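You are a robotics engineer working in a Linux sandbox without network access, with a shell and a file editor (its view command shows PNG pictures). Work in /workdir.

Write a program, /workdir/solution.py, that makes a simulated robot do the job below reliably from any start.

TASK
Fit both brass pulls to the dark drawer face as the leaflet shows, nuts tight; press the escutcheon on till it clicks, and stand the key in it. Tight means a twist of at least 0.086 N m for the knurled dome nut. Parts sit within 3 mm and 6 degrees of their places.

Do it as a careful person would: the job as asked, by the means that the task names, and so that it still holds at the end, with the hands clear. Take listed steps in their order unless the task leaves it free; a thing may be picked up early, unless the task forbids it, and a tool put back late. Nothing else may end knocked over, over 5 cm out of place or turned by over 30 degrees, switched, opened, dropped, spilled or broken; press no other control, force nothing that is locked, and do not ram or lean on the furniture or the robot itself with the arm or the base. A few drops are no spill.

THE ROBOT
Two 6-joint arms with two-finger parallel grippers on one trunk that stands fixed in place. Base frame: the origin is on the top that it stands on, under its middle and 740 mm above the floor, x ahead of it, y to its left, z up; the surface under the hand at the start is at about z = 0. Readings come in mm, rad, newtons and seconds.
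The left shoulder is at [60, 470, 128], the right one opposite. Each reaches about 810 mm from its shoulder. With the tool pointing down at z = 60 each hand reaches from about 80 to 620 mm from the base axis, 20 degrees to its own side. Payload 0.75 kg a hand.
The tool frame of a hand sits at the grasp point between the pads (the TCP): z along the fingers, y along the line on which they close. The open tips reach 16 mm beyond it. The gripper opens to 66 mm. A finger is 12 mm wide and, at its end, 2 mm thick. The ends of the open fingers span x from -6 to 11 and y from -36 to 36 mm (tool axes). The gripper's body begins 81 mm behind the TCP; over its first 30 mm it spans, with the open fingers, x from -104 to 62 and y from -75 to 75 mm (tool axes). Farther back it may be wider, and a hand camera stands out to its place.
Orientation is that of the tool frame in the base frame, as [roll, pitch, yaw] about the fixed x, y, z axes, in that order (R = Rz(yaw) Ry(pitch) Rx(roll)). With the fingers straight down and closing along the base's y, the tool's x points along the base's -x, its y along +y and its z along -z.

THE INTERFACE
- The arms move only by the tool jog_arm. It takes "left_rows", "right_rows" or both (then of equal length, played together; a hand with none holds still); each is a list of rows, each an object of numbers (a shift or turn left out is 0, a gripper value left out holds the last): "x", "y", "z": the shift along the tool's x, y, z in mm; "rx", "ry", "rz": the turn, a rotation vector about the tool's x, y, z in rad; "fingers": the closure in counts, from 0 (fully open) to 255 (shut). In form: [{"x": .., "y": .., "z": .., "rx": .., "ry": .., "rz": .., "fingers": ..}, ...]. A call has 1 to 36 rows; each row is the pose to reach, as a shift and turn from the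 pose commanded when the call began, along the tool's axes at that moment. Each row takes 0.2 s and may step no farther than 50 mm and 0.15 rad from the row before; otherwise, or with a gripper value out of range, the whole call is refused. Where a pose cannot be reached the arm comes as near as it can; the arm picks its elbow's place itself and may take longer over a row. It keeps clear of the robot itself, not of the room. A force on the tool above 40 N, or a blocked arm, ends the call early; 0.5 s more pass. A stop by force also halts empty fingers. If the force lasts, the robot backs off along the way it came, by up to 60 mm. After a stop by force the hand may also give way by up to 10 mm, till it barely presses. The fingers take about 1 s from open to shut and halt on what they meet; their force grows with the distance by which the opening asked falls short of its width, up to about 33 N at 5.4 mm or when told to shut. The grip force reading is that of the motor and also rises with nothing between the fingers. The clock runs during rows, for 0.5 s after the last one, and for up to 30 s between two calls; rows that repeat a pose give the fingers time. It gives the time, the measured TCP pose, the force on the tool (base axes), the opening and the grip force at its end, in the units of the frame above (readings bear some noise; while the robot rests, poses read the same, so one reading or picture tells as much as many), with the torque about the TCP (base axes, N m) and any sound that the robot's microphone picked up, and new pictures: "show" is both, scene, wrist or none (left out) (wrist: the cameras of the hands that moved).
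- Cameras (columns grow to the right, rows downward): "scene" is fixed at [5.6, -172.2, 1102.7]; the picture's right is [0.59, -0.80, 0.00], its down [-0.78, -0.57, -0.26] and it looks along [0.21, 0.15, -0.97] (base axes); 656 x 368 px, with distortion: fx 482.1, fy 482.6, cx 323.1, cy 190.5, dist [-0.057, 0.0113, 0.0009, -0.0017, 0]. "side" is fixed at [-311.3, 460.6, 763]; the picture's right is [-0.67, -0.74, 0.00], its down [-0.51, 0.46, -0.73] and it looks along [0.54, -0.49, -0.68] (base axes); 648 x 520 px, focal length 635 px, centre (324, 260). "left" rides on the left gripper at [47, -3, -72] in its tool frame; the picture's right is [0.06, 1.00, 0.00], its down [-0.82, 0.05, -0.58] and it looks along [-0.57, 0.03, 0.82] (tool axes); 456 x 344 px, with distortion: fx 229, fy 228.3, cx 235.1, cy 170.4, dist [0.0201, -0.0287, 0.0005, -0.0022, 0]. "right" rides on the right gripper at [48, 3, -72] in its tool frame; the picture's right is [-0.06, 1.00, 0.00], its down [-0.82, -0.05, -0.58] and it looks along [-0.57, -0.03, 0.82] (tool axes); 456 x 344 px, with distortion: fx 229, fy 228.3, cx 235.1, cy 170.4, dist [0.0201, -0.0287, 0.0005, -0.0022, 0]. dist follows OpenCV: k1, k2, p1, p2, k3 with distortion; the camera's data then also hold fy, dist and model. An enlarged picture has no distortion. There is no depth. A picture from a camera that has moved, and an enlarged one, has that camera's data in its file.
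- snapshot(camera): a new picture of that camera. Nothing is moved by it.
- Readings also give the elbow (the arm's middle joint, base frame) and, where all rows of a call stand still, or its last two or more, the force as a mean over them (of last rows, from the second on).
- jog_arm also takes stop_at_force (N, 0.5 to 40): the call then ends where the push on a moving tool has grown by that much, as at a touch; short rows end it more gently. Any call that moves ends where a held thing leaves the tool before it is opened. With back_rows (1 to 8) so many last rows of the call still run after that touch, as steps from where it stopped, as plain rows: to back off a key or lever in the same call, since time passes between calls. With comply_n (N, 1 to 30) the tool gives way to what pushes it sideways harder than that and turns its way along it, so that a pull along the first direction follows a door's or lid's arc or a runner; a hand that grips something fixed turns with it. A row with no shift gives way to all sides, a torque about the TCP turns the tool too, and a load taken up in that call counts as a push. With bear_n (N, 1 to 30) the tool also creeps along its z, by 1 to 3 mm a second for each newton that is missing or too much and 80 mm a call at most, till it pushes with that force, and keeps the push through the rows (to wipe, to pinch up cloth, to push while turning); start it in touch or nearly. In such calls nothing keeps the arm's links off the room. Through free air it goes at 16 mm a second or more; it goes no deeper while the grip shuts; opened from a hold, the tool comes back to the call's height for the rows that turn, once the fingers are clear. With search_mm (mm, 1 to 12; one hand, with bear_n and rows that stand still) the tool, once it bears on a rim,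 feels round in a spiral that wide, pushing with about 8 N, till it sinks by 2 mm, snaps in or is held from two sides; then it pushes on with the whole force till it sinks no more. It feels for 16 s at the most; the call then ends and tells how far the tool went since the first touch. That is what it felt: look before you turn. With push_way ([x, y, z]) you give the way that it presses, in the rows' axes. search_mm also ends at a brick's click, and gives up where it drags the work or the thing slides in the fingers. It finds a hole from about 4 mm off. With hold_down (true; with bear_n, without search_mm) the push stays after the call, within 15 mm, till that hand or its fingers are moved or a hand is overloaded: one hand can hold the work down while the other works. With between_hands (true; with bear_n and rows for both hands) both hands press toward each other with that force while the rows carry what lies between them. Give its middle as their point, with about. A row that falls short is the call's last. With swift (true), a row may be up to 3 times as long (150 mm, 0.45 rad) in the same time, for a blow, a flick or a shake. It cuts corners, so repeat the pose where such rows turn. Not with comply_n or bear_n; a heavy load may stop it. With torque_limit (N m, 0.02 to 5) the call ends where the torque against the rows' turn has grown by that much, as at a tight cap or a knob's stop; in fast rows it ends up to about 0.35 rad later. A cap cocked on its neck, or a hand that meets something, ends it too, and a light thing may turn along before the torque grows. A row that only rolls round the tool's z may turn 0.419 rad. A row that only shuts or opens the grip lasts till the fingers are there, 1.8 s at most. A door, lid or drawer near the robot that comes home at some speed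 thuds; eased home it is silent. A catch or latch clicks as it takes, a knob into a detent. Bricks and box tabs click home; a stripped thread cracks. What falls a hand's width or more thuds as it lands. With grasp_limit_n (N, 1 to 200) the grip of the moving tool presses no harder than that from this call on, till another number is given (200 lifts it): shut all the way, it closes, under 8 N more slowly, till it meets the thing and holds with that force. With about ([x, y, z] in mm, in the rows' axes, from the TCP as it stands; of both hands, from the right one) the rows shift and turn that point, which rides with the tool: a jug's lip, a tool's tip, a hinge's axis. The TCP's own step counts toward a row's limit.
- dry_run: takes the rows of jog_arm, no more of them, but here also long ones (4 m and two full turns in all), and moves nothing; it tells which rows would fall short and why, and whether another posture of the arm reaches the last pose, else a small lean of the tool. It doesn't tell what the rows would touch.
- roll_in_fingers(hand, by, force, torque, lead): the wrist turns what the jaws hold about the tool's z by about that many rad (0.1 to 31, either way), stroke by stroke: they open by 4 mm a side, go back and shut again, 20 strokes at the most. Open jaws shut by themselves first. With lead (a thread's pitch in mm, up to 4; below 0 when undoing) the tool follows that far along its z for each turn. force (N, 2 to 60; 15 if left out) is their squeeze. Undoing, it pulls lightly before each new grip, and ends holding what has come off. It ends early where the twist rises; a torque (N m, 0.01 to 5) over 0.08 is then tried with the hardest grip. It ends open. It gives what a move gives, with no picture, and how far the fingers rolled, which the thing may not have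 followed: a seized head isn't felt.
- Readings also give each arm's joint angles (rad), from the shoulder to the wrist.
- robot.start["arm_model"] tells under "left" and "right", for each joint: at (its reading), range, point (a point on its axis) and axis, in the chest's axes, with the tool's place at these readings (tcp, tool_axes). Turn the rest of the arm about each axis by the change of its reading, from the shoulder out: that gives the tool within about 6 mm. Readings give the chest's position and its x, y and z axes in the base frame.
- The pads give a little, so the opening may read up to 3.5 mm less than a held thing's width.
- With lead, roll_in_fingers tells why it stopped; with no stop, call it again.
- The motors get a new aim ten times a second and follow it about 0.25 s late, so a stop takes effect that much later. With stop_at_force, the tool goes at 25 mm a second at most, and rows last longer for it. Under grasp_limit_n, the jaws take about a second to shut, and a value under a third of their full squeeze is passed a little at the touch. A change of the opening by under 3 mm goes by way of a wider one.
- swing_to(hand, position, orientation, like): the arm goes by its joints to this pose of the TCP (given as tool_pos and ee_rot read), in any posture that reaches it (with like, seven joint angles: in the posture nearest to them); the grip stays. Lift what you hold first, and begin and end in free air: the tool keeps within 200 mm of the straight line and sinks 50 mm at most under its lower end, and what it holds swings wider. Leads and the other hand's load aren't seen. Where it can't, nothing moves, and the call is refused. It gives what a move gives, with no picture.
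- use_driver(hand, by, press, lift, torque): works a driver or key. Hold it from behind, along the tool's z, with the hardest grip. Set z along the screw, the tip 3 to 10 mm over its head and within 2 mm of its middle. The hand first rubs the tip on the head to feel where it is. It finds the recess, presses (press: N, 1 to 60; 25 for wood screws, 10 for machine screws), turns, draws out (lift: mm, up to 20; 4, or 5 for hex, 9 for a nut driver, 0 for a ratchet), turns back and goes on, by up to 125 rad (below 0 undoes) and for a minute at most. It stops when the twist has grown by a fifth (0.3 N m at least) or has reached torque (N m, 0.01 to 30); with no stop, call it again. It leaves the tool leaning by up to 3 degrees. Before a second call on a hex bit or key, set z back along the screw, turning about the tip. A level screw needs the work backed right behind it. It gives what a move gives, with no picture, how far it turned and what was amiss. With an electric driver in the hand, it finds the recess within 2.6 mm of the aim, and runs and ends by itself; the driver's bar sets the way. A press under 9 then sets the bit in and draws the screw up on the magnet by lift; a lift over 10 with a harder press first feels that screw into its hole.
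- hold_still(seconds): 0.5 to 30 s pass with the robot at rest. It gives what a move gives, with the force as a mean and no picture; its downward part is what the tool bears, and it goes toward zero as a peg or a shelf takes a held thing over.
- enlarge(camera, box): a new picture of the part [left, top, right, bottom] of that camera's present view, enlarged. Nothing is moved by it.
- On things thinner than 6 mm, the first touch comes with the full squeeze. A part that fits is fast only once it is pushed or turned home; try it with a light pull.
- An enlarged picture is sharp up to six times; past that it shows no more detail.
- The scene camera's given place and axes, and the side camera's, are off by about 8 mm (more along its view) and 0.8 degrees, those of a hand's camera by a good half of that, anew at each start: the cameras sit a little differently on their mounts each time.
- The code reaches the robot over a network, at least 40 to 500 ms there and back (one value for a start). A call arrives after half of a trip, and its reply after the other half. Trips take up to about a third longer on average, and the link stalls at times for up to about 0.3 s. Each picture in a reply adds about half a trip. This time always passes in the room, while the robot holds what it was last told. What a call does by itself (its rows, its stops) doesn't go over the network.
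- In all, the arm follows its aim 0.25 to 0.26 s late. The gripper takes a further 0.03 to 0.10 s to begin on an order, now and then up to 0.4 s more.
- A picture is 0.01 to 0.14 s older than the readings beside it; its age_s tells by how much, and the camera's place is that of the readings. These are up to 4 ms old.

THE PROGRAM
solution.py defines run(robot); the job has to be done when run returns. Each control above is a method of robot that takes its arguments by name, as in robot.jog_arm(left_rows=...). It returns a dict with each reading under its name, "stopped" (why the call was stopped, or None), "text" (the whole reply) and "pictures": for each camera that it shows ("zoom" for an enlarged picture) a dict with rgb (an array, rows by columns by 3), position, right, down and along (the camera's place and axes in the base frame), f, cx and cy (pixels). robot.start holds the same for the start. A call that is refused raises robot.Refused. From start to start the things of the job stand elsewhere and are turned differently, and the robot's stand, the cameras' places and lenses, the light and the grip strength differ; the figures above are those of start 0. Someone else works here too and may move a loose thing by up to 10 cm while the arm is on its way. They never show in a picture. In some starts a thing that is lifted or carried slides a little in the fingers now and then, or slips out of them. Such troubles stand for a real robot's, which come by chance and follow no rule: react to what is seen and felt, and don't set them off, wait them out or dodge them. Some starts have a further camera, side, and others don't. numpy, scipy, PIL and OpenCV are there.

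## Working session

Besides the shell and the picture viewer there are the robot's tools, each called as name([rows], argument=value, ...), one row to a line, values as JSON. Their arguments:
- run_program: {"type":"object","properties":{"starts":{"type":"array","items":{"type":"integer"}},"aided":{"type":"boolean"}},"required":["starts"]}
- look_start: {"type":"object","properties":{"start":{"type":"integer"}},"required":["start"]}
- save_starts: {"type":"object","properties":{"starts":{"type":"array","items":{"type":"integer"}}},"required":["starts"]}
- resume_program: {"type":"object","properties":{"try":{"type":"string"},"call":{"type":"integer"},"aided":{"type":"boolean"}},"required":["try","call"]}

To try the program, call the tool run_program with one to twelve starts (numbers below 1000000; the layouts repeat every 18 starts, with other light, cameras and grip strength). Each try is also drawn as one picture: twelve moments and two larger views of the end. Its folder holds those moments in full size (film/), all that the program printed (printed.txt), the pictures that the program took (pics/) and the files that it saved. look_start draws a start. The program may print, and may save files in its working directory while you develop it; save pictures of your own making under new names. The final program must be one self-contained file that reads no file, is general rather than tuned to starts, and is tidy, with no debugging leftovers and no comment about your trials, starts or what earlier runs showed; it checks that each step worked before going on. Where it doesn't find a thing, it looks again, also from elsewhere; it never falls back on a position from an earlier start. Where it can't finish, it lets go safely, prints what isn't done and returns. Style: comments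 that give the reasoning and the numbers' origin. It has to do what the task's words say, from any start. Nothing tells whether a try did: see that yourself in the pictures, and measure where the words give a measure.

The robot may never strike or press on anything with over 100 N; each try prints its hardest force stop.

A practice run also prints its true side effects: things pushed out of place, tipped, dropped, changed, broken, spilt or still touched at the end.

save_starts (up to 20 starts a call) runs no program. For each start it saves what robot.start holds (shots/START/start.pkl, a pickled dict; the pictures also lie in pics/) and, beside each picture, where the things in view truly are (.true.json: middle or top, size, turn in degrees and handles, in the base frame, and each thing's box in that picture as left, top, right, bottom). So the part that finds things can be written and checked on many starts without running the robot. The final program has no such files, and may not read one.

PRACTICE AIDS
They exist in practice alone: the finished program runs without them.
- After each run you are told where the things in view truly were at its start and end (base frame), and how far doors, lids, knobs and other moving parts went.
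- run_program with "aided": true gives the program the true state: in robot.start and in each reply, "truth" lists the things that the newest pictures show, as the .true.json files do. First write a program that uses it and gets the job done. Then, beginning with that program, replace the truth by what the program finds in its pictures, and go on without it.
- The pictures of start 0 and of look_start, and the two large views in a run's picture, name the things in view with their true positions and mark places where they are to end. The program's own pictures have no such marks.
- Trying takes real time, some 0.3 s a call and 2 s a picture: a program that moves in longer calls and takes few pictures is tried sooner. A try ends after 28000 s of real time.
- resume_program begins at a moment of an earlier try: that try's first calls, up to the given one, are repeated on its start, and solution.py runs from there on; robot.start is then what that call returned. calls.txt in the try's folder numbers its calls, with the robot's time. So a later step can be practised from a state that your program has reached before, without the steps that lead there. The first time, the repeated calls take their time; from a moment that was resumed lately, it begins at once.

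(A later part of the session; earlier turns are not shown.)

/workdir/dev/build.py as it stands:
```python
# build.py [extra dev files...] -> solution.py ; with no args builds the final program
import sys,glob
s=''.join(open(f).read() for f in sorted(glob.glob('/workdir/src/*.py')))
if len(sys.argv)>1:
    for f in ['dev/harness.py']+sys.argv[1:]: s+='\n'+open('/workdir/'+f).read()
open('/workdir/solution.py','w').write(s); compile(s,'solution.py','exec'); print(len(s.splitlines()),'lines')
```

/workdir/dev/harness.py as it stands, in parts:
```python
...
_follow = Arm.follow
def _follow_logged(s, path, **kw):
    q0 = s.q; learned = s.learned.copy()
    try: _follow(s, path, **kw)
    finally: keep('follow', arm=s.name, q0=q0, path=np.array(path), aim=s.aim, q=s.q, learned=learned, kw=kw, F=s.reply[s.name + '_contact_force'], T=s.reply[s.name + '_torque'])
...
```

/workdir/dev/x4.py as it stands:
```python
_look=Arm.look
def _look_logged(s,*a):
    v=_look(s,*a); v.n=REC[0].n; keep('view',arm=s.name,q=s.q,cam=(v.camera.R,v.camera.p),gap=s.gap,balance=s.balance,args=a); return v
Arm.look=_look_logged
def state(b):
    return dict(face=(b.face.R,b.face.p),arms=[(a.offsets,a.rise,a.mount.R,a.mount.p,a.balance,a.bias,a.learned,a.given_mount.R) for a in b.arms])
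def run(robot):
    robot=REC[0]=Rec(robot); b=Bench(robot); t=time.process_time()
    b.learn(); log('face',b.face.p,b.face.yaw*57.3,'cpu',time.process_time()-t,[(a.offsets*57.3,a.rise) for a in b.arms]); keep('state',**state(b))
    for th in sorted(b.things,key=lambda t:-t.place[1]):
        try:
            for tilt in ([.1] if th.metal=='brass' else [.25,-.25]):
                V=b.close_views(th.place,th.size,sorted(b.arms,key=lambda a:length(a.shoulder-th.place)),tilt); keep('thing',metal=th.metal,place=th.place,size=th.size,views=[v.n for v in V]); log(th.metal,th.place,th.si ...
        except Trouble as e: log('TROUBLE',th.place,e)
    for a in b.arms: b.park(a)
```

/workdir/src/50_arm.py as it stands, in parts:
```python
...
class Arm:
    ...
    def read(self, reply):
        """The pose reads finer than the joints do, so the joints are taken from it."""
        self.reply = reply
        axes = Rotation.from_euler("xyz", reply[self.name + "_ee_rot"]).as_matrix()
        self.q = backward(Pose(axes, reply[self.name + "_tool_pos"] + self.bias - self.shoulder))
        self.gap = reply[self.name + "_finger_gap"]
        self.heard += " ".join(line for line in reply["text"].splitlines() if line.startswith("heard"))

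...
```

run_program(starts=[2,3,4,5,6,9,12,13,14,15,16,17])

```text
start 2: the program crashed; ended at 2 s after 1 calls; force stops 0; side effects: none; picture: runs/013_start2/film.png
truly, at the start (base frame, mm): brass backplate middle [233.0, 416.0, 22.0], turned -80.0 degrees; brass bail middle [125.0, 94.0, 3.0], turned 9.0 degrees; brass backplate middle [307.0, 435.0, 22.0], turned -90.0 degrees; brass bail middle [347.0, 310.0, 12.0], turned 52.0 degrees; brass pivot collar middle [419.0, -211.0, 6.0], turned 101.0 degrees; brass pivot collar middle [335.0, -129.0, 6.0], turned 9.0 degrees; brass pivot collar middle [75.0, -294.0, 6.0], turned -102.0 degrees; brass pivot collar middle [130.0, -46.0, 6.0], turned -76.0 degrees; steel drawer key middle [313.0, -306.0, 41.0], turned -90.0 degrees; knurled dome nut middle [126.0, -175.0, 7.0], turned 151.0 degrees; knurled dome nut middle [248.0, -196.0, 16.0], turned -83.0 degrees; knurled dome nut middle [335.0, -389.0, 7.0], turned -23.0 degrees; knurled dome nut middle [193.0, 45.0, 7.0], turned 168.0 degrees; brass escutcheon middle [311.0, -214.0, 20.0], turned -87.0 degrees; brasses leaflet middle [473.0, 32.0, 133.0], turned -86.0 degrees; work gloves middle [548.0, 499.0, 13.0], turned -70.0 degrees
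truly, at the end (base frame, mm): brass backplate middle [233.0, 416.0, 22.0], turned -80.0 degrees; brass bail middle [125.0, 94.0, 3.0], turned 9.0 degrees; brass backplate middle [307.0, 435.0, 22.0], turned -90.0 degrees; brass bail middle [347.0, 310.0, 12.0], turned 52.0 degrees; brass pivot collar middle [419.0, -211.0, 6.0], turned 101.0 degrees; brass pivot collar middle [335.0, -129.0, 6.0], turned 9.0 degrees; brass pivot collar middle [75.0, -294.0, 6.0], turned -102.0 degrees; brass pivot collar middle [130.0, -46.0, 6.0], turned -76.0 degrees; steel drawer key middle [313.0, -306.0, 41.0], turned -90.0 degrees; knurled dome nut middle [126.0, -175.0, 7.0], turned 151.0 degrees; knurled dome nut middle [248.0, -196.0, 16.0], turned -83.0 degrees; knurled dome nut middle [335.0, -389.0, 7.0], turned -23.0 degrees; knurled dome nut middle [193.0, 45.0, 7.0], turned 168.0 degrees; brass escutcheon middle [311.0, -214.0, 20.0], turned -87.0 degrees; brasses leaflet middle [473.0, 32.0, 133.0], turned -86.0 degrees; work gloves middle [548.0, 499.0, 13.0], turned -70.0 degrees
Traceback (most recent call last):
  File "solution.py", line 1389, in run
    b.learn(); log('face',b.face.p,b.face.yaw*57.3,'cpu',time.process_time()-t,[(a.offsets*57.3,a.rise) for a in b.arms]); keep('state',**state(b))
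    ~~~~~~~^^
  File "solution.py", line 1315, in learn
    self.park(arm)
    ~~~~~~~~~^^^^^
  File "solution.py", line 1272, in park
    self.room.go(arm, fanned(arm, *PARKED), rest=0)
    ~~~~~~~~~~~~^^^^^^^^^^^^^^^^^^^^^^^^^^^^^^^^^^^
  File "solution.py", line 977, in go
    arm.move(*(poses or [pose]), rest=rest)
    ~~~~~~~~^^^^^^^^^^^^^^^^^^^^^^^^^^^^^^^
  File "solution.py", line 756, in move
    self.follow(self.path_through(poses, step), rest)
    ~~~~~~~~~~~^^^^^^^^^^^^^^^^^^^^^^^^^^^^^^^^^^^^^^
TypeError: _follow_logged() takes 2 positional arguments but 3 were given

start 3: the program crashed; ended at 1 s after 1 calls; force stops 0; side effects: none; picture: runs/013_start3/film.png
truly, at the start (base frame, mm): brass backplate middle [285.0, 384.0, 21.0], turned -94.0 degrees; brass bail middle [172.0, 221.0, 3.0], turned -171.0 degrees; brass backplate middle [357.0, 385.0, 22.0], turned -90.0 degrees; brass bail middle [437.0, 331.0, 9.0], turned 83.0 degrees; brass pivot collar middle [293.0, -256.0, 15.0], turned 135.0 degrees; brass pivot collar middle [176.0, -355.0, 6.0], turned -133.0 degrees; brass pivot collar middle [209.0, -219.0, 8.0], turned -97.0 degrees; brass pivot collar middle [204.0, -381.0, 8.0], turned 94.0 degrees; steel drawer key middle [363.0, -356.0, 41.0], turned -90.0 degrees; knurled dome nut middle [491.0, -426.0, 7.0], turned -85.0 degrees; knurled dome nut middle [396.0, -41.0, 7.0], turned 86.0 degrees; knurled dome nut middle [117.0, -53.0, 7.0], turned -169.0 degrees; knurled dome nut middle [195.0, -170.0, 7.0], turned 71.0 degrees; brass escutcheon middle [364.0, -283.0, 19.0], turned -83.0 degrees; brasses leaflet middle [556.0, -53.0, 133.0], turned -91.0 degrees; magnifying glass middle [630.0, -460.0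, 9.0], turned -115.0 degrees
truly, at the end (base frame, mm): brass backplate middle [285.0, 384.0, 21.0], turned -94.0 degrees; brass bail middle [172.0, 221.0, 3.0], turned -171.0 degrees; brass backplate middle [357.0, 385.0, 22.0], turned -90.0 degrees; brass bail middle [437.0, 331.0, 9.0], turned 83.0 degrees; brass pivot collar middle [293.0, -256.0, 15.0], turned 135.0 degrees; brass pivot collar middle [176.0, -355.0, 6.0], turned -133.0 degrees; brass pivot collar middle [209.0, -219.0, 8.0], turned -97.0 degrees; brass pivot collar middle [204.0, -381.0, 8.0], turned 94.0 degrees; steel drawer key middle [363.0, -356.0, 41.0], turned -90.0 degrees; knurled dome nut middle [491.0, -426.0, 7.0], turned -85.0 degrees; knurled dome nut middle [396.0, -41.0, 7.0], turned 86.0 degrees; knurled dome nut middle [117.0, -53.0, 7.0], turned -169.0 degrees; knurled dome nut middle [195.0, -170.0, 7.0], turned 71.0 degrees; brass escutcheon middle [364.0, -283.0, 19.0], turned -83.0 degrees; brasses leaflet middle [556.0, -53.0, 133.0], turned -91.0 degrees; magnifying glass middle [630.0, -460.0, 9.0], turned -115.0 degrees
Traceback (most recent call last):
  File "solution.py", line 1389, in run
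    b.learn(); log('face',b.face.p,b.face.yaw*57.3,'cpu',time.process_time()-t,[(a.offsets*57.3,a.rise) for a in b.arms]); keep('state',**state(b))
    ~~~~~~~^^
  File "solution.py", line 1315, in learn
    self.park(arm)
    ~~~~~~~~~^^^^^
  File "solution.py", line 1272, in park
    self.room.go(arm, fanned(arm, *PARKED), rest=0)
    ~~~~~~~~~~~~^^^^^^^^^^^^^^^^^^^^^^^^^^^^^^^^^^^
  File "solution.py", line 977, in go
    arm.move(*(poses or [pose]), rest=rest)
    ~~~~~~~~^^^^^^^^^^^^^^^^^^^^^^^^^^^^^^^
  File "solution.py", line 756, in move
    self.follow(self.path_through(poses, step), rest)
    ~~~~~~~~~~~^^^^^^^^^^^^^^^^^^^^^^^^^^^^^^^^^^^^^^
TypeError: _follow_logged() takes 2 positional arguments but 3 were given

start 4: the program crashed; ended at 1 s after 1 calls; force stops 0; side effects: none; picture: runs/013_start4/film.png
truly, at the start (base frame, mm): brass backplate middle [272.0, 385.0, 22.0], turned -90.0 degrees; brass bail middle [353.0, 222.0, 18.0], turned 126.0 degrees; brass backplate middle [347.0, 365.0, 22.0], turned -83.0 degrees; brass bail middle [176.0, 335.0, 3.0], turned -17.0 degrees; brass pivot collar middle [141.0, -58.0, 6.0], turned 47.0 degrees; brass pivot collar middle [178.0, -342.0, 6.0], turned 42.0 degrees; brass pivot collar middle [91.0, -92.0, 6.0], turned -157.0 degrees; brass pivot collar middle [184.0, -260.0, 6.0], turned 39.0 degrees; steel drawer key middle [363.0, -356.0, 41.0], turned -90.0 degrees; knurled dome nut middle [384.0, 77.0, 7.0], turned 140.0 degrees; knurled dome nut middle [475.0, -216.0, 7.0], turned 20.0 degrees; knurled dome nut middle [294.0, -351.0, 16.0], turned -23.0 degrees; knurled dome nut middle [110.0, -271.0, 7.0], turned -1.0 degrees; brass escutcheon middle [311.0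, -265.0, 10.0], turned -94.0 degrees; work gloves middle [598.0, 449.0, 13.0], turned -70.0 degrees; brasses leaflet middle [535.0, 40.0, 133.0], turned -97.0 degrees
truly, at the end (base frame, mm): brass backplate middle [272.0, 385.0, 22.0], turned -90.0 degrees; brass bail middle [353.0, 222.0, 18.0], turned 126.0 degrees; brass backplate middle [347.0, 365.0, 22.0], turned -83.0 degrees; brass bail middle [176.0, 335.0, 3.0], turned -17.0 degrees; brass pivot collar middle [141.0, -58.0, 6.0], turned 47.0 degrees; brass pivot collar middle [178.0, -342.0, 6.0], turned 42.0 degrees; brass pivot collar middle [91.0, -92.0, 6.0], turned -157.0 degrees; brass pivot collar middle [184.0, -260.0, 6.0], turned 39.0 degrees; steel drawer key middle [363.0, -356.0, 41.0], turned -90.0 degrees; knurled dome nut middle [384.0, 77.0, 7.0], turned 140.0 degrees; knurled dome nut middle [475.0, -216.0, 7.0], turned 20.0 degrees; knurled dome nut middle [294.0, -351.0, 16.0], turned -23.0 degrees; knurled dome nut middle [110.0, -271.0, 7.0], turned -1.0 degrees; brass escutcheon middle [311.0, -265.0, 10.0], turned -94.0 degrees; work gloves middle [598.0, 449.0, 13.0], turned -70.0 degrees; brasses leaflet middle [535.0, 40.0, 133.0], turned -97.0 degrees
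Traceback (most recent call last):
  File "solution.py", line 1389, in run
    b.learn(); log('face',b.face.p,b.face.yaw*57.3,'cpu',time.process_time()-t,[(a.offsets*57.3,a.rise) for a in b.arms]); keep('state',**state(b))
    ~~~~~~~^^
  File "solution.py", line 1315, in learn
    self.park(arm)
    ~~~~~~~~~^^^^^
  File "solution.py", line 1272, in park
    self.room.go(arm, fanned(arm, *PARKED), rest=0)
    ~~~~~~~~~~~~^^^^^^^^^^^^^^^^^^^^^^^^^^^^^^^^^^^
  File "solution.py", line 977, in go
    arm.move(*(poses or [pose]), rest=rest)
    ~~~~~~~~^^^^^^^^^^^^^^^^^^^^^^^^^^^^^^^
  File "solution.py", line 756, in move
    self.follow(self.path_through(poses, step), rest)
    ~~~~~~~~~~~^^^^^^^^^^^^^^^^^^^^^^^^^^^^^^^^^^^^^^
TypeError: _follow_logged() takes 2 positional arguments but 3 were given

start 5: the program crashed; ended at 1 s after 1 calls; force stops 0; side effects: none; picture: runs/013_start5/film.png
truly, at the start (base frame, mm): brass backplate middle [222.0, 371.0, 22.0], turned -99.0 degrees; brass bail middle [147.0, 175.0, 3.0], turned -165.0 degrees; brass backplate middle [326.0, 370.0, 19.0], turned -84.0 degrees; brass bail middle [330.0, 234.0, 17.0], turned -78.0 degrees; brass pivot collar middle [213.0, -253.0, 15.0], turned -92.0 degrees; brass pivot collar middle [195.0, -476.0, 6.0], turned -75.0 degrees; brass pivot collar middle [236.0, -357.0, 15.0], turned -12.0 degrees; brass pivot collar middle [341.0, -97.0, 6.0], turned 13.0 degrees; steel drawer key middle [313.0, -356.0, 41.0], turned -90.0 degrees; knurled dome nut middle [334.0, -53.0, 7.0], turned 119.0 degrees; knurled dome nut middle [192.0, -20.0, 7.0], turned -122.0 degrees; knurled dome nut middle [348.0, -190.0, 7.0], turned -30.0 degrees; knurled dome nut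 middle [147.0, -196.0, 7.0], turned 162.0 degrees; brass escutcheon middle [311.0, -252.0, 20.0], turned -80.0 degrees; brasses leaflet middle [496.0, -2.0, 133.0], turned -96.0 degrees
truly, at the end (base frame, mm): brass backplate middle [222.0, 371.0, 22.0], turned -99.0 degrees; brass bail middle [147.0, 175.0, 3.0], turned -165.0 degrees; brass backplate middle [326.0, 370.0, 19.0], turned -84.0 degrees; brass bail middle [330.0, 234.0, 17.0], turned -78.0 degrees; brass pivot collar middle [213.0, -253.0, 15.0], turned -92.0 degrees; brass pivot collar middle [195.0, -476.0, 6.0], turned -75.0 degrees; brass pivot collar middle [236.0, -357.0, 15.0], turned -12.0 degrees; brass pivot collar middle [341.0, -97.0, 6.0], turned 13.0 degrees; steel drawer key middle [313.0, -356.0, 41.0], turned -90.0 degrees; knurled dome nut middle [334.0, -53.0, 7.0], turned 119.0 degrees; knurled dome nut middle [192.0, -20.0, 7.0], turned -122.0 degrees; knurled dome nut middle [348.0, -190.0, 7.0], turned -30.0 degrees; knurled dome nut middle [147.0, -196.0, 7.0], turned 162.0 degrees; brass escutcheon middle [311.0, -252.0, 20.0], turned -80.0 degrees; brasses leaflet middle [496.0, -2.0, 133.0], turned -96.0 degrees
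Traceback (most recent call last):
  File "solution.py", line 1389, in run
    b.learn(); log('face',b.face.p,b.face.yaw*57.3,'cpu',time.process_time()-t,[(a.offsets*57.3,a.rise) for a in b.arms]); keep('state',**state(b))
    ~~~~~~~^^
  File "solution.py", line 1315, in learn
    self.park(arm)
    ~~~~~~~~~^^^^^
  File "solution.py", line 1272, in park
    self.room.go(arm, fanned(arm, *PARKED), rest=0)
    ~~~~~~~~~~~~^^^^^^^^^^^^^^^^^^^^^^^^^^^^^^^^^^^
  File "solution.py", line 977, in go
    arm.move(*(poses or [pose]), rest=rest)
    ~~~~~~~~^^^^^^^^^^^^^^^^^^^^^^^^^^^^^^^
  File "solution.py", line 756, in move
    self.follow(self.path_through(poses, step), rest)
    ~~~~~~~~~~~^^^^^^^^^^^^^^^^^^^^^^^^^^^^^^^^^^^^^^
TypeError: _follow_logged() takes 2 positional arguments but 3 were given

start 6: the program crashed; ended at 1 s after 1 calls; force stops 0; side effects: none; picture: runs/013_start6/film.png
truly, at the start (base frame, mm): brass backplate middle [275.0, 436.0, 22.0], turned -95.0 degrees; brass bail middle [361.0, 308.0, 22.0], turned 23.0 degrees; brass backplate middle [357.0, 435.0, 22.0], turned -90.0 degrees; brass bail middle [188.0, 298.0, 3.0], turned -104.0 degrees; brass pivot collar middle [163.0, -267.0, 6.0], turned 21.0 degrees; brass pivot collar middle [479.0, -243.0, 6.0], turned -33.0 degrees; brass pivot collar middle [208.0, -98.0, 6.0], turned -67.0 degrees; brass pivot collar middle [435.0, -323.0, 6.0], turned 17.0 degrees; steel drawer key middle [363.0, -306.0, 41.0], turned -90.0 degrees; knurled dome nut middle [258.0, -216.0, 16.0], turned -56.0 degrees; knurled dome nut middle [122.0, -146.0, 7.0], turned -180.0 degrees; knurled dome nut middle [195.0, -210.0, 7.0], turned -2.0 degrees; knurled dome nut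 middle [208.0, -171.0, 7.0], turned -100.0 degrees; brass escutcheon middle [309.0, -231.0, 10.0], turned -71.0 degrees; brasses leaflet middle [504.0, 27.0, 133.0], turned -91.0 degrees
truly, at the end (base frame, mm): brass backplate middle [275.0, 436.0, 22.0], turned -95.0 degrees; brass bail middle [361.0, 308.0, 22.0], turned 23.0 degrees; brass backplate middle [357.0, 435.0, 22.0], turned -90.0 degrees; brass bail middle [188.0, 298.0, 3.0], turned -104.0 degrees; brass pivot collar middle [163.0, -267.0, 6.0], turned 21.0 degrees; brass pivot collar middle [479.0, -243.0, 6.0], turned -33.0 degrees; brass pivot collar middle [208.0, -98.0, 6.0], turned -67.0 degrees; brass pivot collar middle [435.0, -323.0, 6.0], turned 17.0 degrees; steel drawer key middle [363.0, -306.0, 41.0], turned -90.0 degrees; knurled dome nut middle [258.0, -216.0, 16.0], turned -56.0 degrees; knurled dome nut middle [122.0, -146.0, 7.0], turned -180.0 degrees; knurled dome nut middle [195.0, -210.0, 7.0], turned -2.0 degrees; knurled dome nut middle [208.0, -171.0, 7.0], turned -100.0 degrees; brass escutcheon middle [309.0, -231.0, 10.0], turned -71.0 degrees; brasses leaflet middle [504.0, 27.0, 133.0], turned -91.0 degrees
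Traceback (most recent call last):
  File "solution.py", line 1389, in run
    b.learn(); log('face',b.face.p,b.face.yaw*57.3,'cpu',time.process_time()-t,[(a.offsets*57.3,a.rise) for a in b.arms]); keep('state',**state(b))
    ~~~~~~~^^
  File "solution.py", line 1315, in learn
    self.park(arm)
    ~~~~~~~~~^^^^^
  File "solution.py", line 1272, in park
    self.room.go(arm, fanned(arm, *PARKED), rest=0)
    ~~~~~~~~~~~~^^^^^^^^^^^^^^^^^^^^^^^^^^^^^^^^^^^
  File "solution.py", line 977, in go
    arm.move(*(poses or [pose]), rest=rest)
    ~~~~~~~~^^^^^^^^^^^^^^^^^^^^^^^^^^^^^^^
  File "solution.py", line 756, in move
    self.follow(self.path_through(poses, step), rest)
    ~~~~~~~~~~~^^^^^^^^^^^^^^^^^^^^^^^^^^^^^^^^^^^^^^
TypeError: _follow_logged() takes 2 positional arguments but 3 were given

start 9: the program crashed; ended at 2 s after 1 calls; force stops 0; side effects: none; picture: runs/013_start9/film.png
truly, at the start (base frame, mm): brass backplate middle [222.0, 435.0, 22.0], turned -90.0 degrees; brass bail middle [200.0, 268.0, 15.0], turned 131.0 degrees; brass backplate middle [303.0, 421.0, 22.0], turned -103.0 degrees; brass bail middle [107.0, 293.0, 3.0], turned 91.0 degrees; brass pivot collar middle [184.0, 129.0, 6.0], turned -64.0 degrees; brass pivot collar middle [378.0, -330.0, 6.0], turned 20.0 degrees; brass pivot collar middle [31.0, -273.0, 6.0], turned 101.0 degrees; brass pivot collar middle [239.0, -426.0, 6.0], turned 161.0 degrees; steel drawer key middle [313.0, -306.0, 41.0], turned -90.0 degrees; knurled dome nut middle [134.0, -174.0, 7.0], turned -84.0 degrees; knurled dome nut middle [60.0, -122.0, 7.0], turned -20.0 degrees; knurled dome nut middle [347.0, -12.0, 7.0], turned -53.0 degrees; knurled dome nut middle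 [176.0, -158.0, 16.0], turned -179.0 degrees; brass escutcheon middle [243.0, -249.0, 10.0], turned -92.0 degrees; brasses leaflet middle [494.0, 44.0, 133.0], turned -85.0 degrees; work gloves middle [548.0, 499.0, 13.0], turned -70.0 degrees
truly, at the end (base frame, mm): brass backplate middle [222.0, 435.0, 22.0], turned -90.0 degrees; brass bail middle [200.0, 268.0, 15.0], turned 131.0 degrees; brass backplate middle [303.0, 421.0, 22.0], turned -103.0 degrees; brass bail middle [107.0, 293.0, 3.0], turned 91.0 degrees; brass pivot collar middle [184.0, 129.0, 6.0], turned -64.0 degrees; brass pivot collar middle [378.0, -330.0, 6.0], turned 20.0 degrees; brass pivot collar middle [31.0, -273.0, 6.0], turned 101.0 degrees; brass pivot collar middle [239.0, -426.0, 6.0], turned 161.0 degrees; steel drawer key middle [313.0, -306.0, 41.0], turned -90.0 degrees; knurled dome nut middle [134.0, -174.0, 7.0], turned -84.0 degrees; knurled dome nut middle [60.0, -122.0, 7.0], turned -20.0 degrees; knurled dome nut middle [347.0, -12.0, 7.0], turned -53.0 degrees; knurled dome nut middle [176.0, -158.0, 16.0], turned -179.0 degrees; brass escutcheon middle [243.0, -249.0, 10.0], turned -92.0 degrees; brasses leaflet middle [494.0, 44.0, 133.0], turned -85.0 degrees; work gloves middle [548.0, 499.0, 13.0], turned -70.0 degrees
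Traceback (most recent call last):
  File "solution.py", line 1389, in run
    b.learn(); log('face',b.face.p,b.face.yaw*57.3,'cpu',time.process_time()-t,[(a.offsets*57.3,a.rise) for a in b.arms]); keep('state',**state(b))
    ~~~~~~~^^
  File "solution.py", line 1315, in learn
    self.park(arm)
    ~~~~~~~~~^^^^^
  File "solution.py", line 1272, in park
    self.room.go(arm, fanned(arm, *PARKED), rest=0)
    ~~~~~~~~~~~~^^^^^^^^^^^^^^^^^^^^^^^^^^^^^^^^^^^
  File "solution.py", line 977, in go
    arm.move(*(poses or [pose]), rest=rest)
    ~~~~~~~~^^^^^^^^^^^^^^^^^^^^^^^^^^^^^^^
  File "solution.py", line 756, in move
    self.follow(self.path_through(poses, step), rest)
    ~~~~~~~~~~~^^^^^^^^^^^^^^^^^^^^^^^^^^^^^^^^^^^^^^
TypeError: _follow_logged() takes 2 positional arguments but 3 were given

start 12: the program crashed; ended at 1 s after 1 calls; force stops 0; side effects: none; picture: runs/013_start12/film.png
truly, at the start (base frame, mm): brass backplate middle [287.0, 468.0, 21.0], turned -92.0 degrees; brass bail middle [210.0, 180.0, 3.0], turned -80.0 degrees; brass backplate middle [367.0, 467.0, 22.0], turned -95.0 degrees; brass bail middle [227.0, 344.0, 15.0], turned -36.0 degrees; brass pivot collar middle [213.0, 7.0, 6.0], turned -173.0 degrees; brass pivot collar middle [98.0, -208.0, 6.0], turned -42.0 degrees; brass pivot collar middle [162.0, -350.0, 6.0], turned 28.0 degrees; brass pivot collar middle [497.0, -252.0, 6.0], turned 71.0 degrees; steel drawer key middle [363.0, -256.0, 41.0], turned -90.0 degrees; knurled dome nut middle [409.0, 63.0, 7.0], turned -60.0 degrees; knurled dome nut middle [277.0, -98.0, 7.0], turned -114.0 degrees; knurled dome nut middle [75.0, -58.0, 7.0], turned -86.0 degrees; knurled dome nut middle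 [399.0, 21.0, 7.0], turned 98.0 degrees; brass escutcheon middle [358.0, -208.0, 10.0], turned -92.0 degrees; brasses leaflet middle [557.0, 113.0, 133.0], turned -84.0 degrees
truly, at the end (base frame, mm): brass backplate middle [287.0, 468.0, 21.0], turned -92.0 degrees; brass bail middle [210.0, 180.0, 3.0], turned -80.0 degrees; brass backplate middle [367.0, 467.0, 22.0], turned -95.0 degrees; brass bail middle [227.0, 344.0, 15.0], turned -36.0 degrees; brass pivot collar middle [213.0, 7.0, 6.0], turned -173.0 degrees; brass pivot collar middle [98.0, -208.0, 6.0], turned -42.0 degrees; brass pivot collar middle [162.0, -350.0, 6.0], turned 28.0 degrees; brass pivot collar middle [497.0, -252.0, 6.0], turned 71.0 degrees; steel drawer key middle [363.0, -256.0, 41.0], turned -90.0 degrees; knurled dome nut middle [409.0, 63.0, 7.0], turned -60.0 degrees; knurled dome nut middle [277.0, -98.0, 7.0], turned -114.0 degrees; knurled dome nut middle [75.0, -58.0, 7.0], turned -86.0 degrees; knurled dome nut middle [399.0, 21.0, 7.0], turned 98.0 degrees; brass escutcheon middle [358.0, -208.0, 10.0], turned -92.0 degrees; brasses leaflet middle [557.0, 113.0, 133.0], turned -84.0 degrees
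Traceback (most recent call last):
  File "solution.py", line 1389, in run
    b.learn(); log('face',b.face.p,b.face.yaw*57.3,'cpu',time.process_time()-t,[(a.offsets*57.3,a.rise) for a in b.arms]); keep('state',**state(b))
    ~~~~~~~^^
  File "solution.py", line 1315, in learn
    self.park(arm)
    ~~~~~~~~~^^^^^
  File "solution.py", line 1272, in park
    self.room.go(arm, fanned(arm, *PARKED), rest=0)
    ~~~~~~~~~~~~^^^^^^^^^^^^^^^^^^^^^^^^^^^^^^^^^^^
  File "solution.py", line 977, in go
    arm.move(*(poses or [pose]), rest=rest)
    ~~~~~~~~^^^^^^^^^^^^^^^^^^^^^^^^^^^^^^^
  File "solution.py", line 756, in move
    self.follow(self.path_through(poses, step), rest)
    ~~~~~~~~~~~^^^^^^^^^^^^^^^^^^^^^^^^^^^^^^^^^^^^^^
TypeError: _follow_logged() takes 2 positional arguments but 3 were given

start 13: the program crashed; ended at 1 s after 1 calls; force stops 0; side effects: none; picture: runs/013_start13/film.png
truly, at the start (base frame, mm): brass backplate middle [286.0, 371.0, 21.0], turned -92.0 degrees; brass bail middle [370.0, 244.0, 12.0], turned 131.0 degrees; brass backplate middle [379.0, 371.0, 19.0], turned -89.0 degrees; brass bail middle [198.0, 389.0, 3.0], turned -90.0 degrees; brass pivot collar middle [427.0, -16.0, 6.0], turned -89.0 degrees; brass pivot collar middle [432.0, -64.0, 6.0], turned 130.0 degrees; brass pivot collar middle [212.0, -221.0, 8.0], turned 90.0 degrees; brass pivot collar middle [137.0, -180.0, 6.0], turned 55.0 degrees; steel drawer key middle [363.0, -356.0, 41.0], turned -90.0 degrees; knurled dome nut middle [189.0, -280.0, 7.0], turned -83.0 degrees; knurled dome nut middle [274.0, -380.0, 16.0], turned 0.0 degrees; knurled dome nut middle [101.0, -334.0, 7.0], turned -173.0 degrees; knurled dome nut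 middle [228.0, -37.0, 7.0], turned 68.0 degrees; brass escutcheon middle [304.0, -319.0, 10.0], turned -82.0 degrees; brasses leaflet middle [583.0, -89.0, 133.0], turned -85.0 degrees
truly, at the end (base frame, mm): brass backplate middle [286.0, 371.0, 21.0], turned -92.0 degrees; brass bail middle [370.0, 244.0, 12.0], turned 131.0 degrees; brass backplate middle [379.0, 371.0, 19.0], turned -89.0 degrees; brass bail middle [198.0, 389.0, 3.0], turned -90.0 degrees; brass pivot collar middle [427.0, -16.0, 6.0], turned -89.0 degrees; brass pivot collar middle [432.0, -64.0, 6.0], turned 130.0 degrees; brass pivot collar middle [212.0, -221.0, 8.0], turned 90.0 degrees; brass pivot collar middle [137.0, -180.0, 6.0], turned 55.0 degrees; steel drawer key middle [363.0, -356.0, 41.0], turned -90.0 degrees; knurled dome nut middle [189.0, -280.0, 7.0], turned -83.0 degrees; knurled dome nut middle [274.0, -380.0, 16.0], turned 0.0 degrees; knurled dome nut middle [101.0, -334.0, 7.0], turned -173.0 degrees; knurled dome nut middle [228.0, -37.0, 7.0], turned 68.0 degrees; brass escutcheon middle [304.0, -319.0, 10.0], turned -82.0 degrees; brasses leaflet middle [583.0, -89.0, 133.0], turned -85.0 degrees
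Traceback (most recent call last):
  File "solution.py", line 1389, in run
    b.learn(); log('face',b.face.p,b.face.yaw*57.3,'cpu',time.process_time()-t,[(a.offsets*57.3,a.rise) for a in b.arms]); keep('state',**state(b))
    ~~~~~~~^^
  File "solution.py", line 1315, in learn
    self.park(arm)
    ~~~~~~~~~^^^^^
  File "solution.py", line 1272, in park
    self.room.go(arm, fanned(arm, *PARKED), rest=0)
    ~~~~~~~~~~~~^^^^^^^^^^^^^^^^^^^^^^^^^^^^^^^^^^^
  File "solution.py", line 977, in go
    arm.move(*(poses or [pose]), rest=rest)
    ~~~~~~~~^^^^^^^^^^^^^^^^^^^^^^^^^^^^^^^
  File "solution.py", line 756, in move
    self.follow(self.path_through(poses, step), rest)
    ~~~~~~~~~~~^^^^^^^^^^^^^^^^^^^^^^^^^^^^^^^^^^^^^^
TypeError: _follow_logged() takes 2 positional arguments but 3 were given

start 14: the program crashed; ended at 1 s after 1 calls; force stops 0; side effects: none; picture: runs/013_start14/film.png
truly, at the start (base frame, mm): brass backplate middle [272.0, 385.0, 22.0], turned -90.0 degrees; brass bail middle [369.0, 232.0, 12.0], turned 60.0 degrees; brass backplate middle [357.0, 385.0, 22.0], turned -90.0 degrees; brass bail middle [186.0, 353.0, 6.0], turned -151.0 degrees; brass pivot collar middle [459.0, -231.0, 6.0], turned 178.0 degrees; brass pivot collar middle [383.0, -15.0, 6.0], turned -35.0 degrees; brass pivot collar middle [386.0, -61.0, 6.0], turned 109.0 degrees; brass pivot collar middle [246.0, -425.0, 6.0], turned 42.0 degrees; steel drawer key middle [363.0, -356.0, 41.0], turned -90.0 degrees; knurled dome nut middle [184.0, -289.0, 7.0], turned 94.0 degrees; knurled dome nut middle [171.0, -107.0, 7.0], turned -28.0 degrees; knurled dome nut middle [460.0, -420.0, 7.0], turned 86.0 degrees; knurled dome nut middle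 [313.0, -322.0, 16.0], turned 55.0 degrees; brass escutcheon middle [302.0, -267.0, 10.0], turned -95.0 degrees; brasses leaflet middle [562.0, 27.0, 133.0], turned -93.0 degrees
truly, at the end (base frame, mm): brass backplate middle [272.0, 385.0, 22.0], turned -90.0 degrees; brass bail middle [369.0, 232.0, 12.0], turned 60.0 degrees; brass backplate middle [357.0, 385.0, 22.0], turned -90.0 degrees; brass bail middle [186.0, 353.0, 6.0], turned -151.0 degrees; brass pivot collar middle [459.0, -231.0, 6.0], turned 178.0 degrees; brass pivot collar middle [383.0, -15.0, 6.0], turned -35.0 degrees; brass pivot collar middle [386.0, -61.0, 6.0], turned 109.0 degrees; brass pivot collar middle [246.0, -425.0, 6.0], turned 42.0 degrees; steel drawer key middle [363.0, -356.0, 41.0], turned -90.0 degrees; knurled dome nut middle [184.0, -289.0, 7.0], turned 94.0 degrees; knurled dome nut middle [171.0, -107.0, 7.0], turned -28.0 degrees; knurled dome nut middle [460.0, -420.0, 7.0], turned 86.0 degrees; knurled dome nut middle [313.0, -322.0, 16.0], turned 55.0 degrees; brass escutcheon middle [302.0, -267.0, 10.0], turned -95.0 degrees; brasses leaflet middle [562.0, 27.0, 133.0], turned -93.0 degrees
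Traceback (most recent call last):
  File "solution.py", line 1389, in run
    b.learn(); log('face',b.face.p,b.face.yaw*57.3,'cpu',time.process_time()-t,[(a.offsets*57.3,a.rise) for a in b.arms]); keep('state',**state(b))
    ~~~~~~~^^
  File "solution.py", line 1315, in learn
    self.park(arm)
    ~~~~~~~~~^^^^^
  File "solution.py", line 1272, in park
    self.room.go(arm, fanned(arm, *PARKED), rest=0)
    ~~~~~~~~~~~~^^^^^^^^^^^^^^^^^^^^^^^^^^^^^^^^^^^
  File "solution.py", line 977, in go
    arm.move(*(poses or [pose]), rest=rest)
    ~~~~~~~~^^^^^^^^^^^^^^^^^^^^^^^^^^^^^^^
  File "solution.py", line 756, in move
    self.follow(self.path_through(poses, step), rest)
    ~~~~~~~~~~~^^^^^^^^^^^^^^^^^^^^^^^^^^^^^^^^^^^^^^
TypeError: _follow_logged() takes 2 positional arguments but 3 were given

start 15: the program crashed; ended at 1 s after 1 calls; force stops 0; side effects: none; picture: runs/013_start15/film.png
truly, at the start (base frame, mm): brass backplate middle [272.0, 435.0, 22.0], turned -90.0 degrees; brass bail middle [166.0, 53.0, 3.0], turned -26.0 degrees; brass backplate middle [349.0, 412.0, 22.0], turned -81.0 degrees; brass bail middle [183.0, 306.0, 3.0], turned 20.0 degrees; brass pivot collar middle [241.0, -24.0, 6.0], turned -160.0 degrees; brass pivot collar middle [457.0, -231.0, 6.0], turned -180.0 degrees; brass pivot collar middle [431.0, -277.0, 6.0], turned 114.0 degrees; brass pivot collar middle [150.0, -130.0, 6.0], turned 59.0 degrees; steel drawer key middle [363.0, -306.0, 41.0], turned -90.0 degrees; knurled dome nut middle [391.0, 126.0, 7.0], turned -16.0 degrees; knurled dome nut middle [322.0, -399.0, 7.0], turned -151.0 degrees; knurled dome nut middle [296.0, -140.0, 7.0], turned -173.0 degrees; knurled dome nut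 middle [228.0, -92.0, 7.0], turned -1.0 degrees; brass escutcheon middle [279.0, -231.0, 14.0], turned -120.0 degrees; brasses leaflet middle [549.0, 42.0, 133.0], turned -100.0 degrees
truly, at the end (base frame, mm): brass backplate middle [272.0, 435.0, 22.0], turned -90.0 degrees; brass bail middle [166.0, 53.0, 3.0], turned -26.0 degrees; brass backplate middle [349.0, 412.0, 22.0], turned -81.0 degrees; brass bail middle [183.0, 306.0, 3.0], turned 20.0 degrees; brass pivot collar middle [241.0, -24.0, 6.0], turned -160.0 degrees; brass pivot collar middle [457.0, -231.0, 6.0], turned -180.0 degrees; brass pivot collar middle [431.0, -277.0, 6.0], turned 114.0 degrees; brass pivot collar middle [150.0, -130.0, 6.0], turned 59.0 degrees; steel drawer key middle [363.0, -306.0, 41.0], turned -90.0 degrees; knurled dome nut middle [391.0, 126.0, 7.0], turned -16.0 degrees; knurled dome nut middle [322.0, -399.0, 7.0], turned -151.0 degrees; knurled dome nut middle [296.0, -140.0, 7.0], turned -173.0 degrees; knurled dome nut middle [228.0, -92.0, 7.0], turned -1.0 degrees; brass escutcheon middle [279.0, -231.0, 14.0], turned -120.0 degrees; brasses leaflet middle [549.0, 42.0, 133.0], turned -100.0 degrees
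Traceback (most recent call last):
  File "solution.py", line 1389, in run
    b.learn(); log('face',b.face.p,b.face.yaw*57.3,'cpu',time.process_time()-t,[(a.offsets*57.3,a.rise) for a in b.arms]); keep('state',**state(b))
    ~~~~~~~^^
  File "solution.py", line 1315, in learn
    self.park(arm)
    ~~~~~~~~~^^^^^
  File "solution.py", line 1272, in park
    self.room.go(arm, fanned(arm, *PARKED), rest=0)
    ~~~~~~~~~~~~^^^^^^^^^^^^^^^^^^^^^^^^^^^^^^^^^^^
  File "solution.py", line 977, in go
    arm.move(*(poses or [pose]), rest=rest)
    ~~~~~~~~^^^^^^^^^^^^^^^^^^^^^^^^^^^^^^^
  File "solution.py", line 756, in move
    self.follow(self.path_through(poses, step), rest)
    ~~~~~~~~~~~^^^^^^^^^^^^^^^^^^^^^^^^^^^^^^^^^^^^^^
TypeError: _follow_logged() takes 2 positional arguments but 3 were given

start 16: the program crashed; ended at 1 s after 1 calls; force stops 0; side effects: none; picture: runs/013_start16/film.png
truly, at the start (base frame, mm): brass backplate middle [222.0, 485.0, 22.0], turned -90.0 degrees; brass bail middle [353.0, 346.0, 16.0], turned -155.0 degrees; brass backplate middle [321.0, 482.0, 21.0], turned -97.0 degrees; brass bail middle [137.0, 310.0, 3.0], turned 100.0 degrees; brass pivot collar middle [313.0, -377.0, 6.0], turned -100.0 degrees; brass pivot collar middle [148.0, 58.0, 6.0], turned 179.0 degrees; brass pivot collar middle [271.0, -331.0, 6.0], turned 68.0 degrees; brass pivot collar middle [112.0, -205.0, 6.0], turned -139.0 degrees; steel drawer key middle [313.0, -256.0, 41.0], turned -90.0 degrees; knurled dome nut middle [93.0, 64.0, 7.0], turned 149.0 degrees; knurled dome nut middle [167.0, 16.0, 7.0], turned 44.0 degrees; knurled dome nut middle [143.0, -158.0, 7.0], turned -7.0 degrees; knurled dome nut middle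 [389.0, -27.0, 7.0], turned 69.0 degrees; brass escutcheon middle [247.0, -168.0, 10.0], turned -75.0 degrees; magnifying glass middle [580.0, -360.0, 9.0], turned -115.0 degrees; brasses leaflet middle [532.0, 151.0, 133.0], turned -89.0 degrees
truly, at the end (base frame, mm): brass backplate middle [222.0, 485.0, 22.0], turned -90.0 degrees; brass bail middle [353.0, 346.0, 16.0], turned -155.0 degrees; brass backplate middle [321.0, 482.0, 21.0], turned -97.0 degrees; brass bail middle [137.0, 310.0, 3.0], turned 100.0 degrees; brass pivot collar middle [313.0, -377.0, 6.0], turned -100.0 degrees; brass pivot collar middle [148.0, 58.0, 6.0], turned 179.0 degrees; brass pivot collar middle [271.0, -331.0, 6.0], turned 68.0 degrees; brass pivot collar middle [112.0, -205.0, 6.0], turned -139.0 degrees; steel drawer key middle [313.0, -256.0, 41.0], turned -90.0 degrees; knurled dome nut middle [93.0, 64.0, 7.0], turned 149.0 degrees; knurled dome nut middle [167.0, 16.0, 7.0], turned 44.0 degrees; knurled dome nut middle [143.0, -158.0, 7.0], turned -7.0 degrees; knurled dome nut middle [389.0, -27.0, 7.0], turned 69.0 degrees; brass escutcheon middle [247.0, -168.0, 10.0], turned -75.0 degrees; magnifying glass middle [580.0, -360.0, 9.0], turned -115.0 degrees; brasses leaflet middle [532.0, 151.0, 133.0], turned -89.0 degrees
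Traceback (most recent call last):
  File "solution.py", line 1389, in run
    b.learn(); log('face',b.face.p,b.face.yaw*57.3,'cpu',time.process_time()-t,[(a.offsets*57.3,a.rise) for a in b.arms]); keep('state',**state(b))
    ~~~~~~~^^
  File "solution.py", line 1315, in learn
    self.park(arm)
    ~~~~~~~~~^^^^^
  File "solution.py", line 1272, in park
    self.room.go(arm, fanned(arm, *PARKED), rest=0)
    ~~~~~~~~~~~~^^^^^^^^^^^^^^^^^^^^^^^^^^^^^^^^^^^
  File "solution.py", line 977, in go
    arm.move(*(poses or [pose]), rest=rest)
    ~~~~~~~~^^^^^^^^^^^^^^^^^^^^^^^^^^^^^^^
  File "solution.py", line 756, in move
    self.follow(self.path_through(poses, step), rest)
    ~~~~~~~~~~~^^^^^^^^^^^^^^^^^^^^^^^^^^^^^^^^^^^^^^
TypeError: _follow_logged() takes 2 positional arguments but 3 were given

start 17: the program crashed; ended at 1 s after 1 calls; force stops 0; side effects: none; picture: runs/013_start17/film.png
truly, at the start (base frame, mm): brass backplate middle [222.0, 335.0, 22.0], turned -90.0 degrees; brass bail middle [317.0, 170.0, 17.0], turned -62.0 degrees; brass backplate middle [321.0, 324.0, 21.0], turned -80.0 degrees; brass bail middle [138.0, 53.0, 3.0], turned -44.0 degrees; brass pivot collar middle [257.0, -332.0, 15.0], turned 179.0 degrees; brass pivot collar middle [206.0, -309.0, 15.0], turned -16.0 degrees; brass pivot collar middle [389.0, -316.0, 6.0], turned -136.0 degrees; brass pivot collar middle [361.0, -156.0, 6.0], turned -169.0 degrees; steel drawer key middle [313.0, -406.0, 41.0], turned -90.0 degrees; knurled dome nut middle [365.0, -230.0, 7.0], turned 83.0 degrees; knurled dome nut middle [210.0, -356.0, 16.0], turned -33.0 degrees; knurled dome nut middle [138.0, -90.0, 7.0], turned 163.0 degrees; knurled dome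 nut middle [132.0, -193.0, 7.0], turned 146.0 degrees; brass escutcheon middle [312.0, -318.0, 20.0], turned -78.0 degrees; brasses leaflet middle [510.0, -20.0, 133.0], turned -92.0 degrees; magnifying glass middle [580.0, -510.0, 9.0], turned -115.0 degrees
truly, at the end (base frame, mm): brass backplate middle [222.0, 335.0, 22.0], turned -90.0 degrees; brass bail middle [317.0, 170.0, 17.0], turned -62.0 degrees; brass backplate middle [321.0, 324.0, 21.0], turned -80.0 degrees; brass bail middle [138.0, 53.0, 3.0], turned -44.0 degrees; brass pivot collar middle [257.0, -332.0, 15.0], turned 179.0 degrees; brass pivot collar middle [206.0, -309.0, 15.0], turned -16.0 degrees; brass pivot collar middle [389.0, -316.0, 6.0], turned -136.0 degrees; brass pivot collar middle [361.0, -156.0, 6.0], turned -169.0 degrees; steel drawer key middle [313.0, -406.0, 41.0], turned -90.0 degrees; knurled dome nut middle [365.0, -230.0, 7.0], turned 83.0 degrees; knurled dome nut middle [210.0, -356.0, 16.0], turned -33.0 degrees; knurled dome nut middle [138.0, -90.0, 7.0], turned 163.0 degrees; knurled dome nut middle [132.0, -193.0, 7.0], turned 146.0 degrees; brass escutcheon middle [312.0, -318.0, 20.0], turned -78.0 degrees; brasses leaflet middle [510.0, -20.0, 133.0], turned -92.0 degrees; magnifying glass middle [580.0, -510.0, 9.0], turned -115.0 degrees
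Traceback (most recent call last):
  File "solution.py", line 1389, in run
    b.learn(); log('face',b.face.p,b.face.yaw*57.3,'cpu',time.process_time()-t,[(a.offsets*57.3,a.rise) for a in b.arms]); keep('state',**state(b))
    ~~~~~~~^^
  File "solution.py", line 1315, in learn
    self.park(arm)
    ~~~~~~~~~^^^^^
  File "solution.py", line 1272, in park
    self.room.go(arm, fanned(arm, *PARKED), rest=0)
    ~~~~~~~~~~~~^^^^^^^^^^^^^^^^^^^^^^^^^^^^^^^^^^^
  File "solution.py", line 977, in go
    arm.move(*(poses or [pose]), rest=rest)
    ~~~~~~~~^^^^^^^^^^^^^^^^^^^^^^^^^^^^^^^
  File "solution.py", line 756, in move
    self.follow(self.path_through(poses, step), rest)
    ~~~~~~~~~~~^^^^^^^^^^^^^^^^^^^^^^^^^^^^^^^^^^^^^^
TypeError: _follow_logged() takes 2 positional arguments but 3 were given
```

```bash
cd /workdir && python - <<'E'
p='dev/harness.py'; s=open(p).read()
s=s.replace("def _follow_logged(s, path, **kw):","def _follow_logged(s, path, rest=2, learn=False):\n    kw = dict(rest=rest, learn=learn)")
open(p,'w').write(s)
E
rm -rf runs/013_*; python dev/build.py dev/x4.py
```

```text
1396 lines
```

run_program(starts=[16])

```text
start 16: the program ran to its end; ended at 266 s after 169 calls; force stops 0; side effects: none; picture: runs/014_start16/film.png
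truly, at the start (base frame, mm): brass backplate middle [222.0, 485.0, 22.0], turned -90.0 degrees; brass bail middle [353.0, 346.0, 16.0], turned -155.0 degrees; brass backplate middle [321.0, 482.0, 21.0], turned -97.0 degrees; brass bail middle [137.0, 310.0, 3.0], turned 100.0 degrees; brass pivot collar middle [313.0, -377.0, 6.0], turned -100.0 degrees; brass pivot collar middle [148.0, 58.0, 6.0], turned 179.0 degrees; brass pivot collar middle [271.0, -331.0, 6.0], turned 68.0 degrees; brass pivot collar middle [112.0, -205.0, 6.0], turned -139.0 degrees; steel drawer key middle [313.0, -256.0, 41.0], turned -90.0 degrees; knurled dome nut middle [93.0, 64.0, 7.0], turned 149.0 degrees; knurled dome nut middle [167.0, 16.0, 7.0], turned 44.0 degrees; knurled dome nut middle [143.0, -158.0, 7.0], turned -7.0 degrees; knurled dome nut middle [389.0, -27.0, 7.0], turned 69.0 degrees; brass escutcheon middle [247.0, -168.0, 10.0], turned -75.0 degrees; magnifying glass middle [580.0, -360.0, 9.0], turned -115.0 degrees; brasses leaflet middle [532.0, 151.0, 133.0], turned -89.0 degrees
truly, at the end (base frame, mm): brass backplate middle [222.0, 485.0, 22.0], turned -90.0 degrees; brass bail middle [353.0, 346.0, 16.0], turned -155.0 degrees; brass backplate middle [321.0, 482.0, 21.0], turned -97.0 degrees; brass bail middle [137.0, 310.0, 3.0], turned 100.0 degrees; brass pivot collar middle [313.0, -377.0, 6.0], turned -100.0 degrees; brass pivot collar middle [148.0, 58.0, 6.0], turned 179.0 degrees; brass pivot collar middle [271.0, -331.0, 6.0], turned 68.0 degrees; brass pivot collar middle [112.0, -205.0, 6.0], turned -139.0 degrees; steel drawer key middle [313.0, -256.0, 41.0], turned -90.0 degrees; knurled dome nut middle [93.0, 64.0, 7.0], turned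 149.0 degrees; knurled dome nut middle [167.0, 16.0, 7.0], turned 44.0 degrees; knurled dome nut middle [143.0, -158.0, 7.0], turned -7.0 degrees; knurled dome nut middle [389.0, -27.0, 7.0], turned 69.0 degrees; brass escutcheon middle [247.0, -168.0, 10.0], turned -75.0 degrees; work gloves middle [548.0, 549.0, 13.0], turned -70.0 degrees; magnifying glass middle [580.0, -360.0, 9.0], turned -115.0 degrees
```

```bash
cd /workdir; cat runs/014_start16/log.txt | cut -c1-260; du -sh runs/014_start16; df -h /workdir | tail -1
```

```text
[97 136] face [259.26 100.07  36.  ] -89.11286778614091 cpu 33.00889043 [(array([ 1.95, -0.1 ,  0.06, -3.22,  3.27,  2.81]), np.float64(-0.5662890318911931)), (array([ 0.22, -0.1 ,  0.17,  0.11,  0.45,  1.08]), np.float64(-0.5662890318911931))]
[102 172] steel [466.04 625.68  55.  ] 9.89412784576416
[106 177] steel [466.04 625.68  55.  ] 9.89412784576416
[110 182] brass [207.68 484.53  10.  ] 107.02739715576172
[114 186] brass [306.7  483.52  10.  ] 105.22567749023438
[118 191] brass [345.6  342.17  10.  ] 76.46493530273438
[122 197] brass [123.92 306.27  10.  ] 70.77387237548828
[126 202] brass [88.9  62.23 10.  ] 17.660539627075195
[130 206] brass [142.26  55.91  10.  ] 19.86966896057129
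[134 210] brass [163.15  15.4   10.  ] 15.999592781066895
[140 224] brass [382.17 -23.76  10.  ] 18.660655975341797
[144 232] brass [ 139.85 -160.51   10.  ] 15.230107307434082
[148 238] brass [ 242.95 -167.15   10.  ] 50.93962478637695
[152 242] brass [ 107.93 -206.5    10.  ] 19.67045783996582
[156 248] steel [ 313.35 -255.51   55.  ] 24.170543670654297
[160 253] steel [ 313.35 -255.51   55.  ] 24.170543670654297
[164 258] brass [ 268.58 -332.05   10.  ] 19.972875595092773
[168 263] brass [ 310.62 -376.96   10.  ] 19.426429748535156
39M	runs/014_start16
/dev/vda        252G  2.0G   80G   3% /
```

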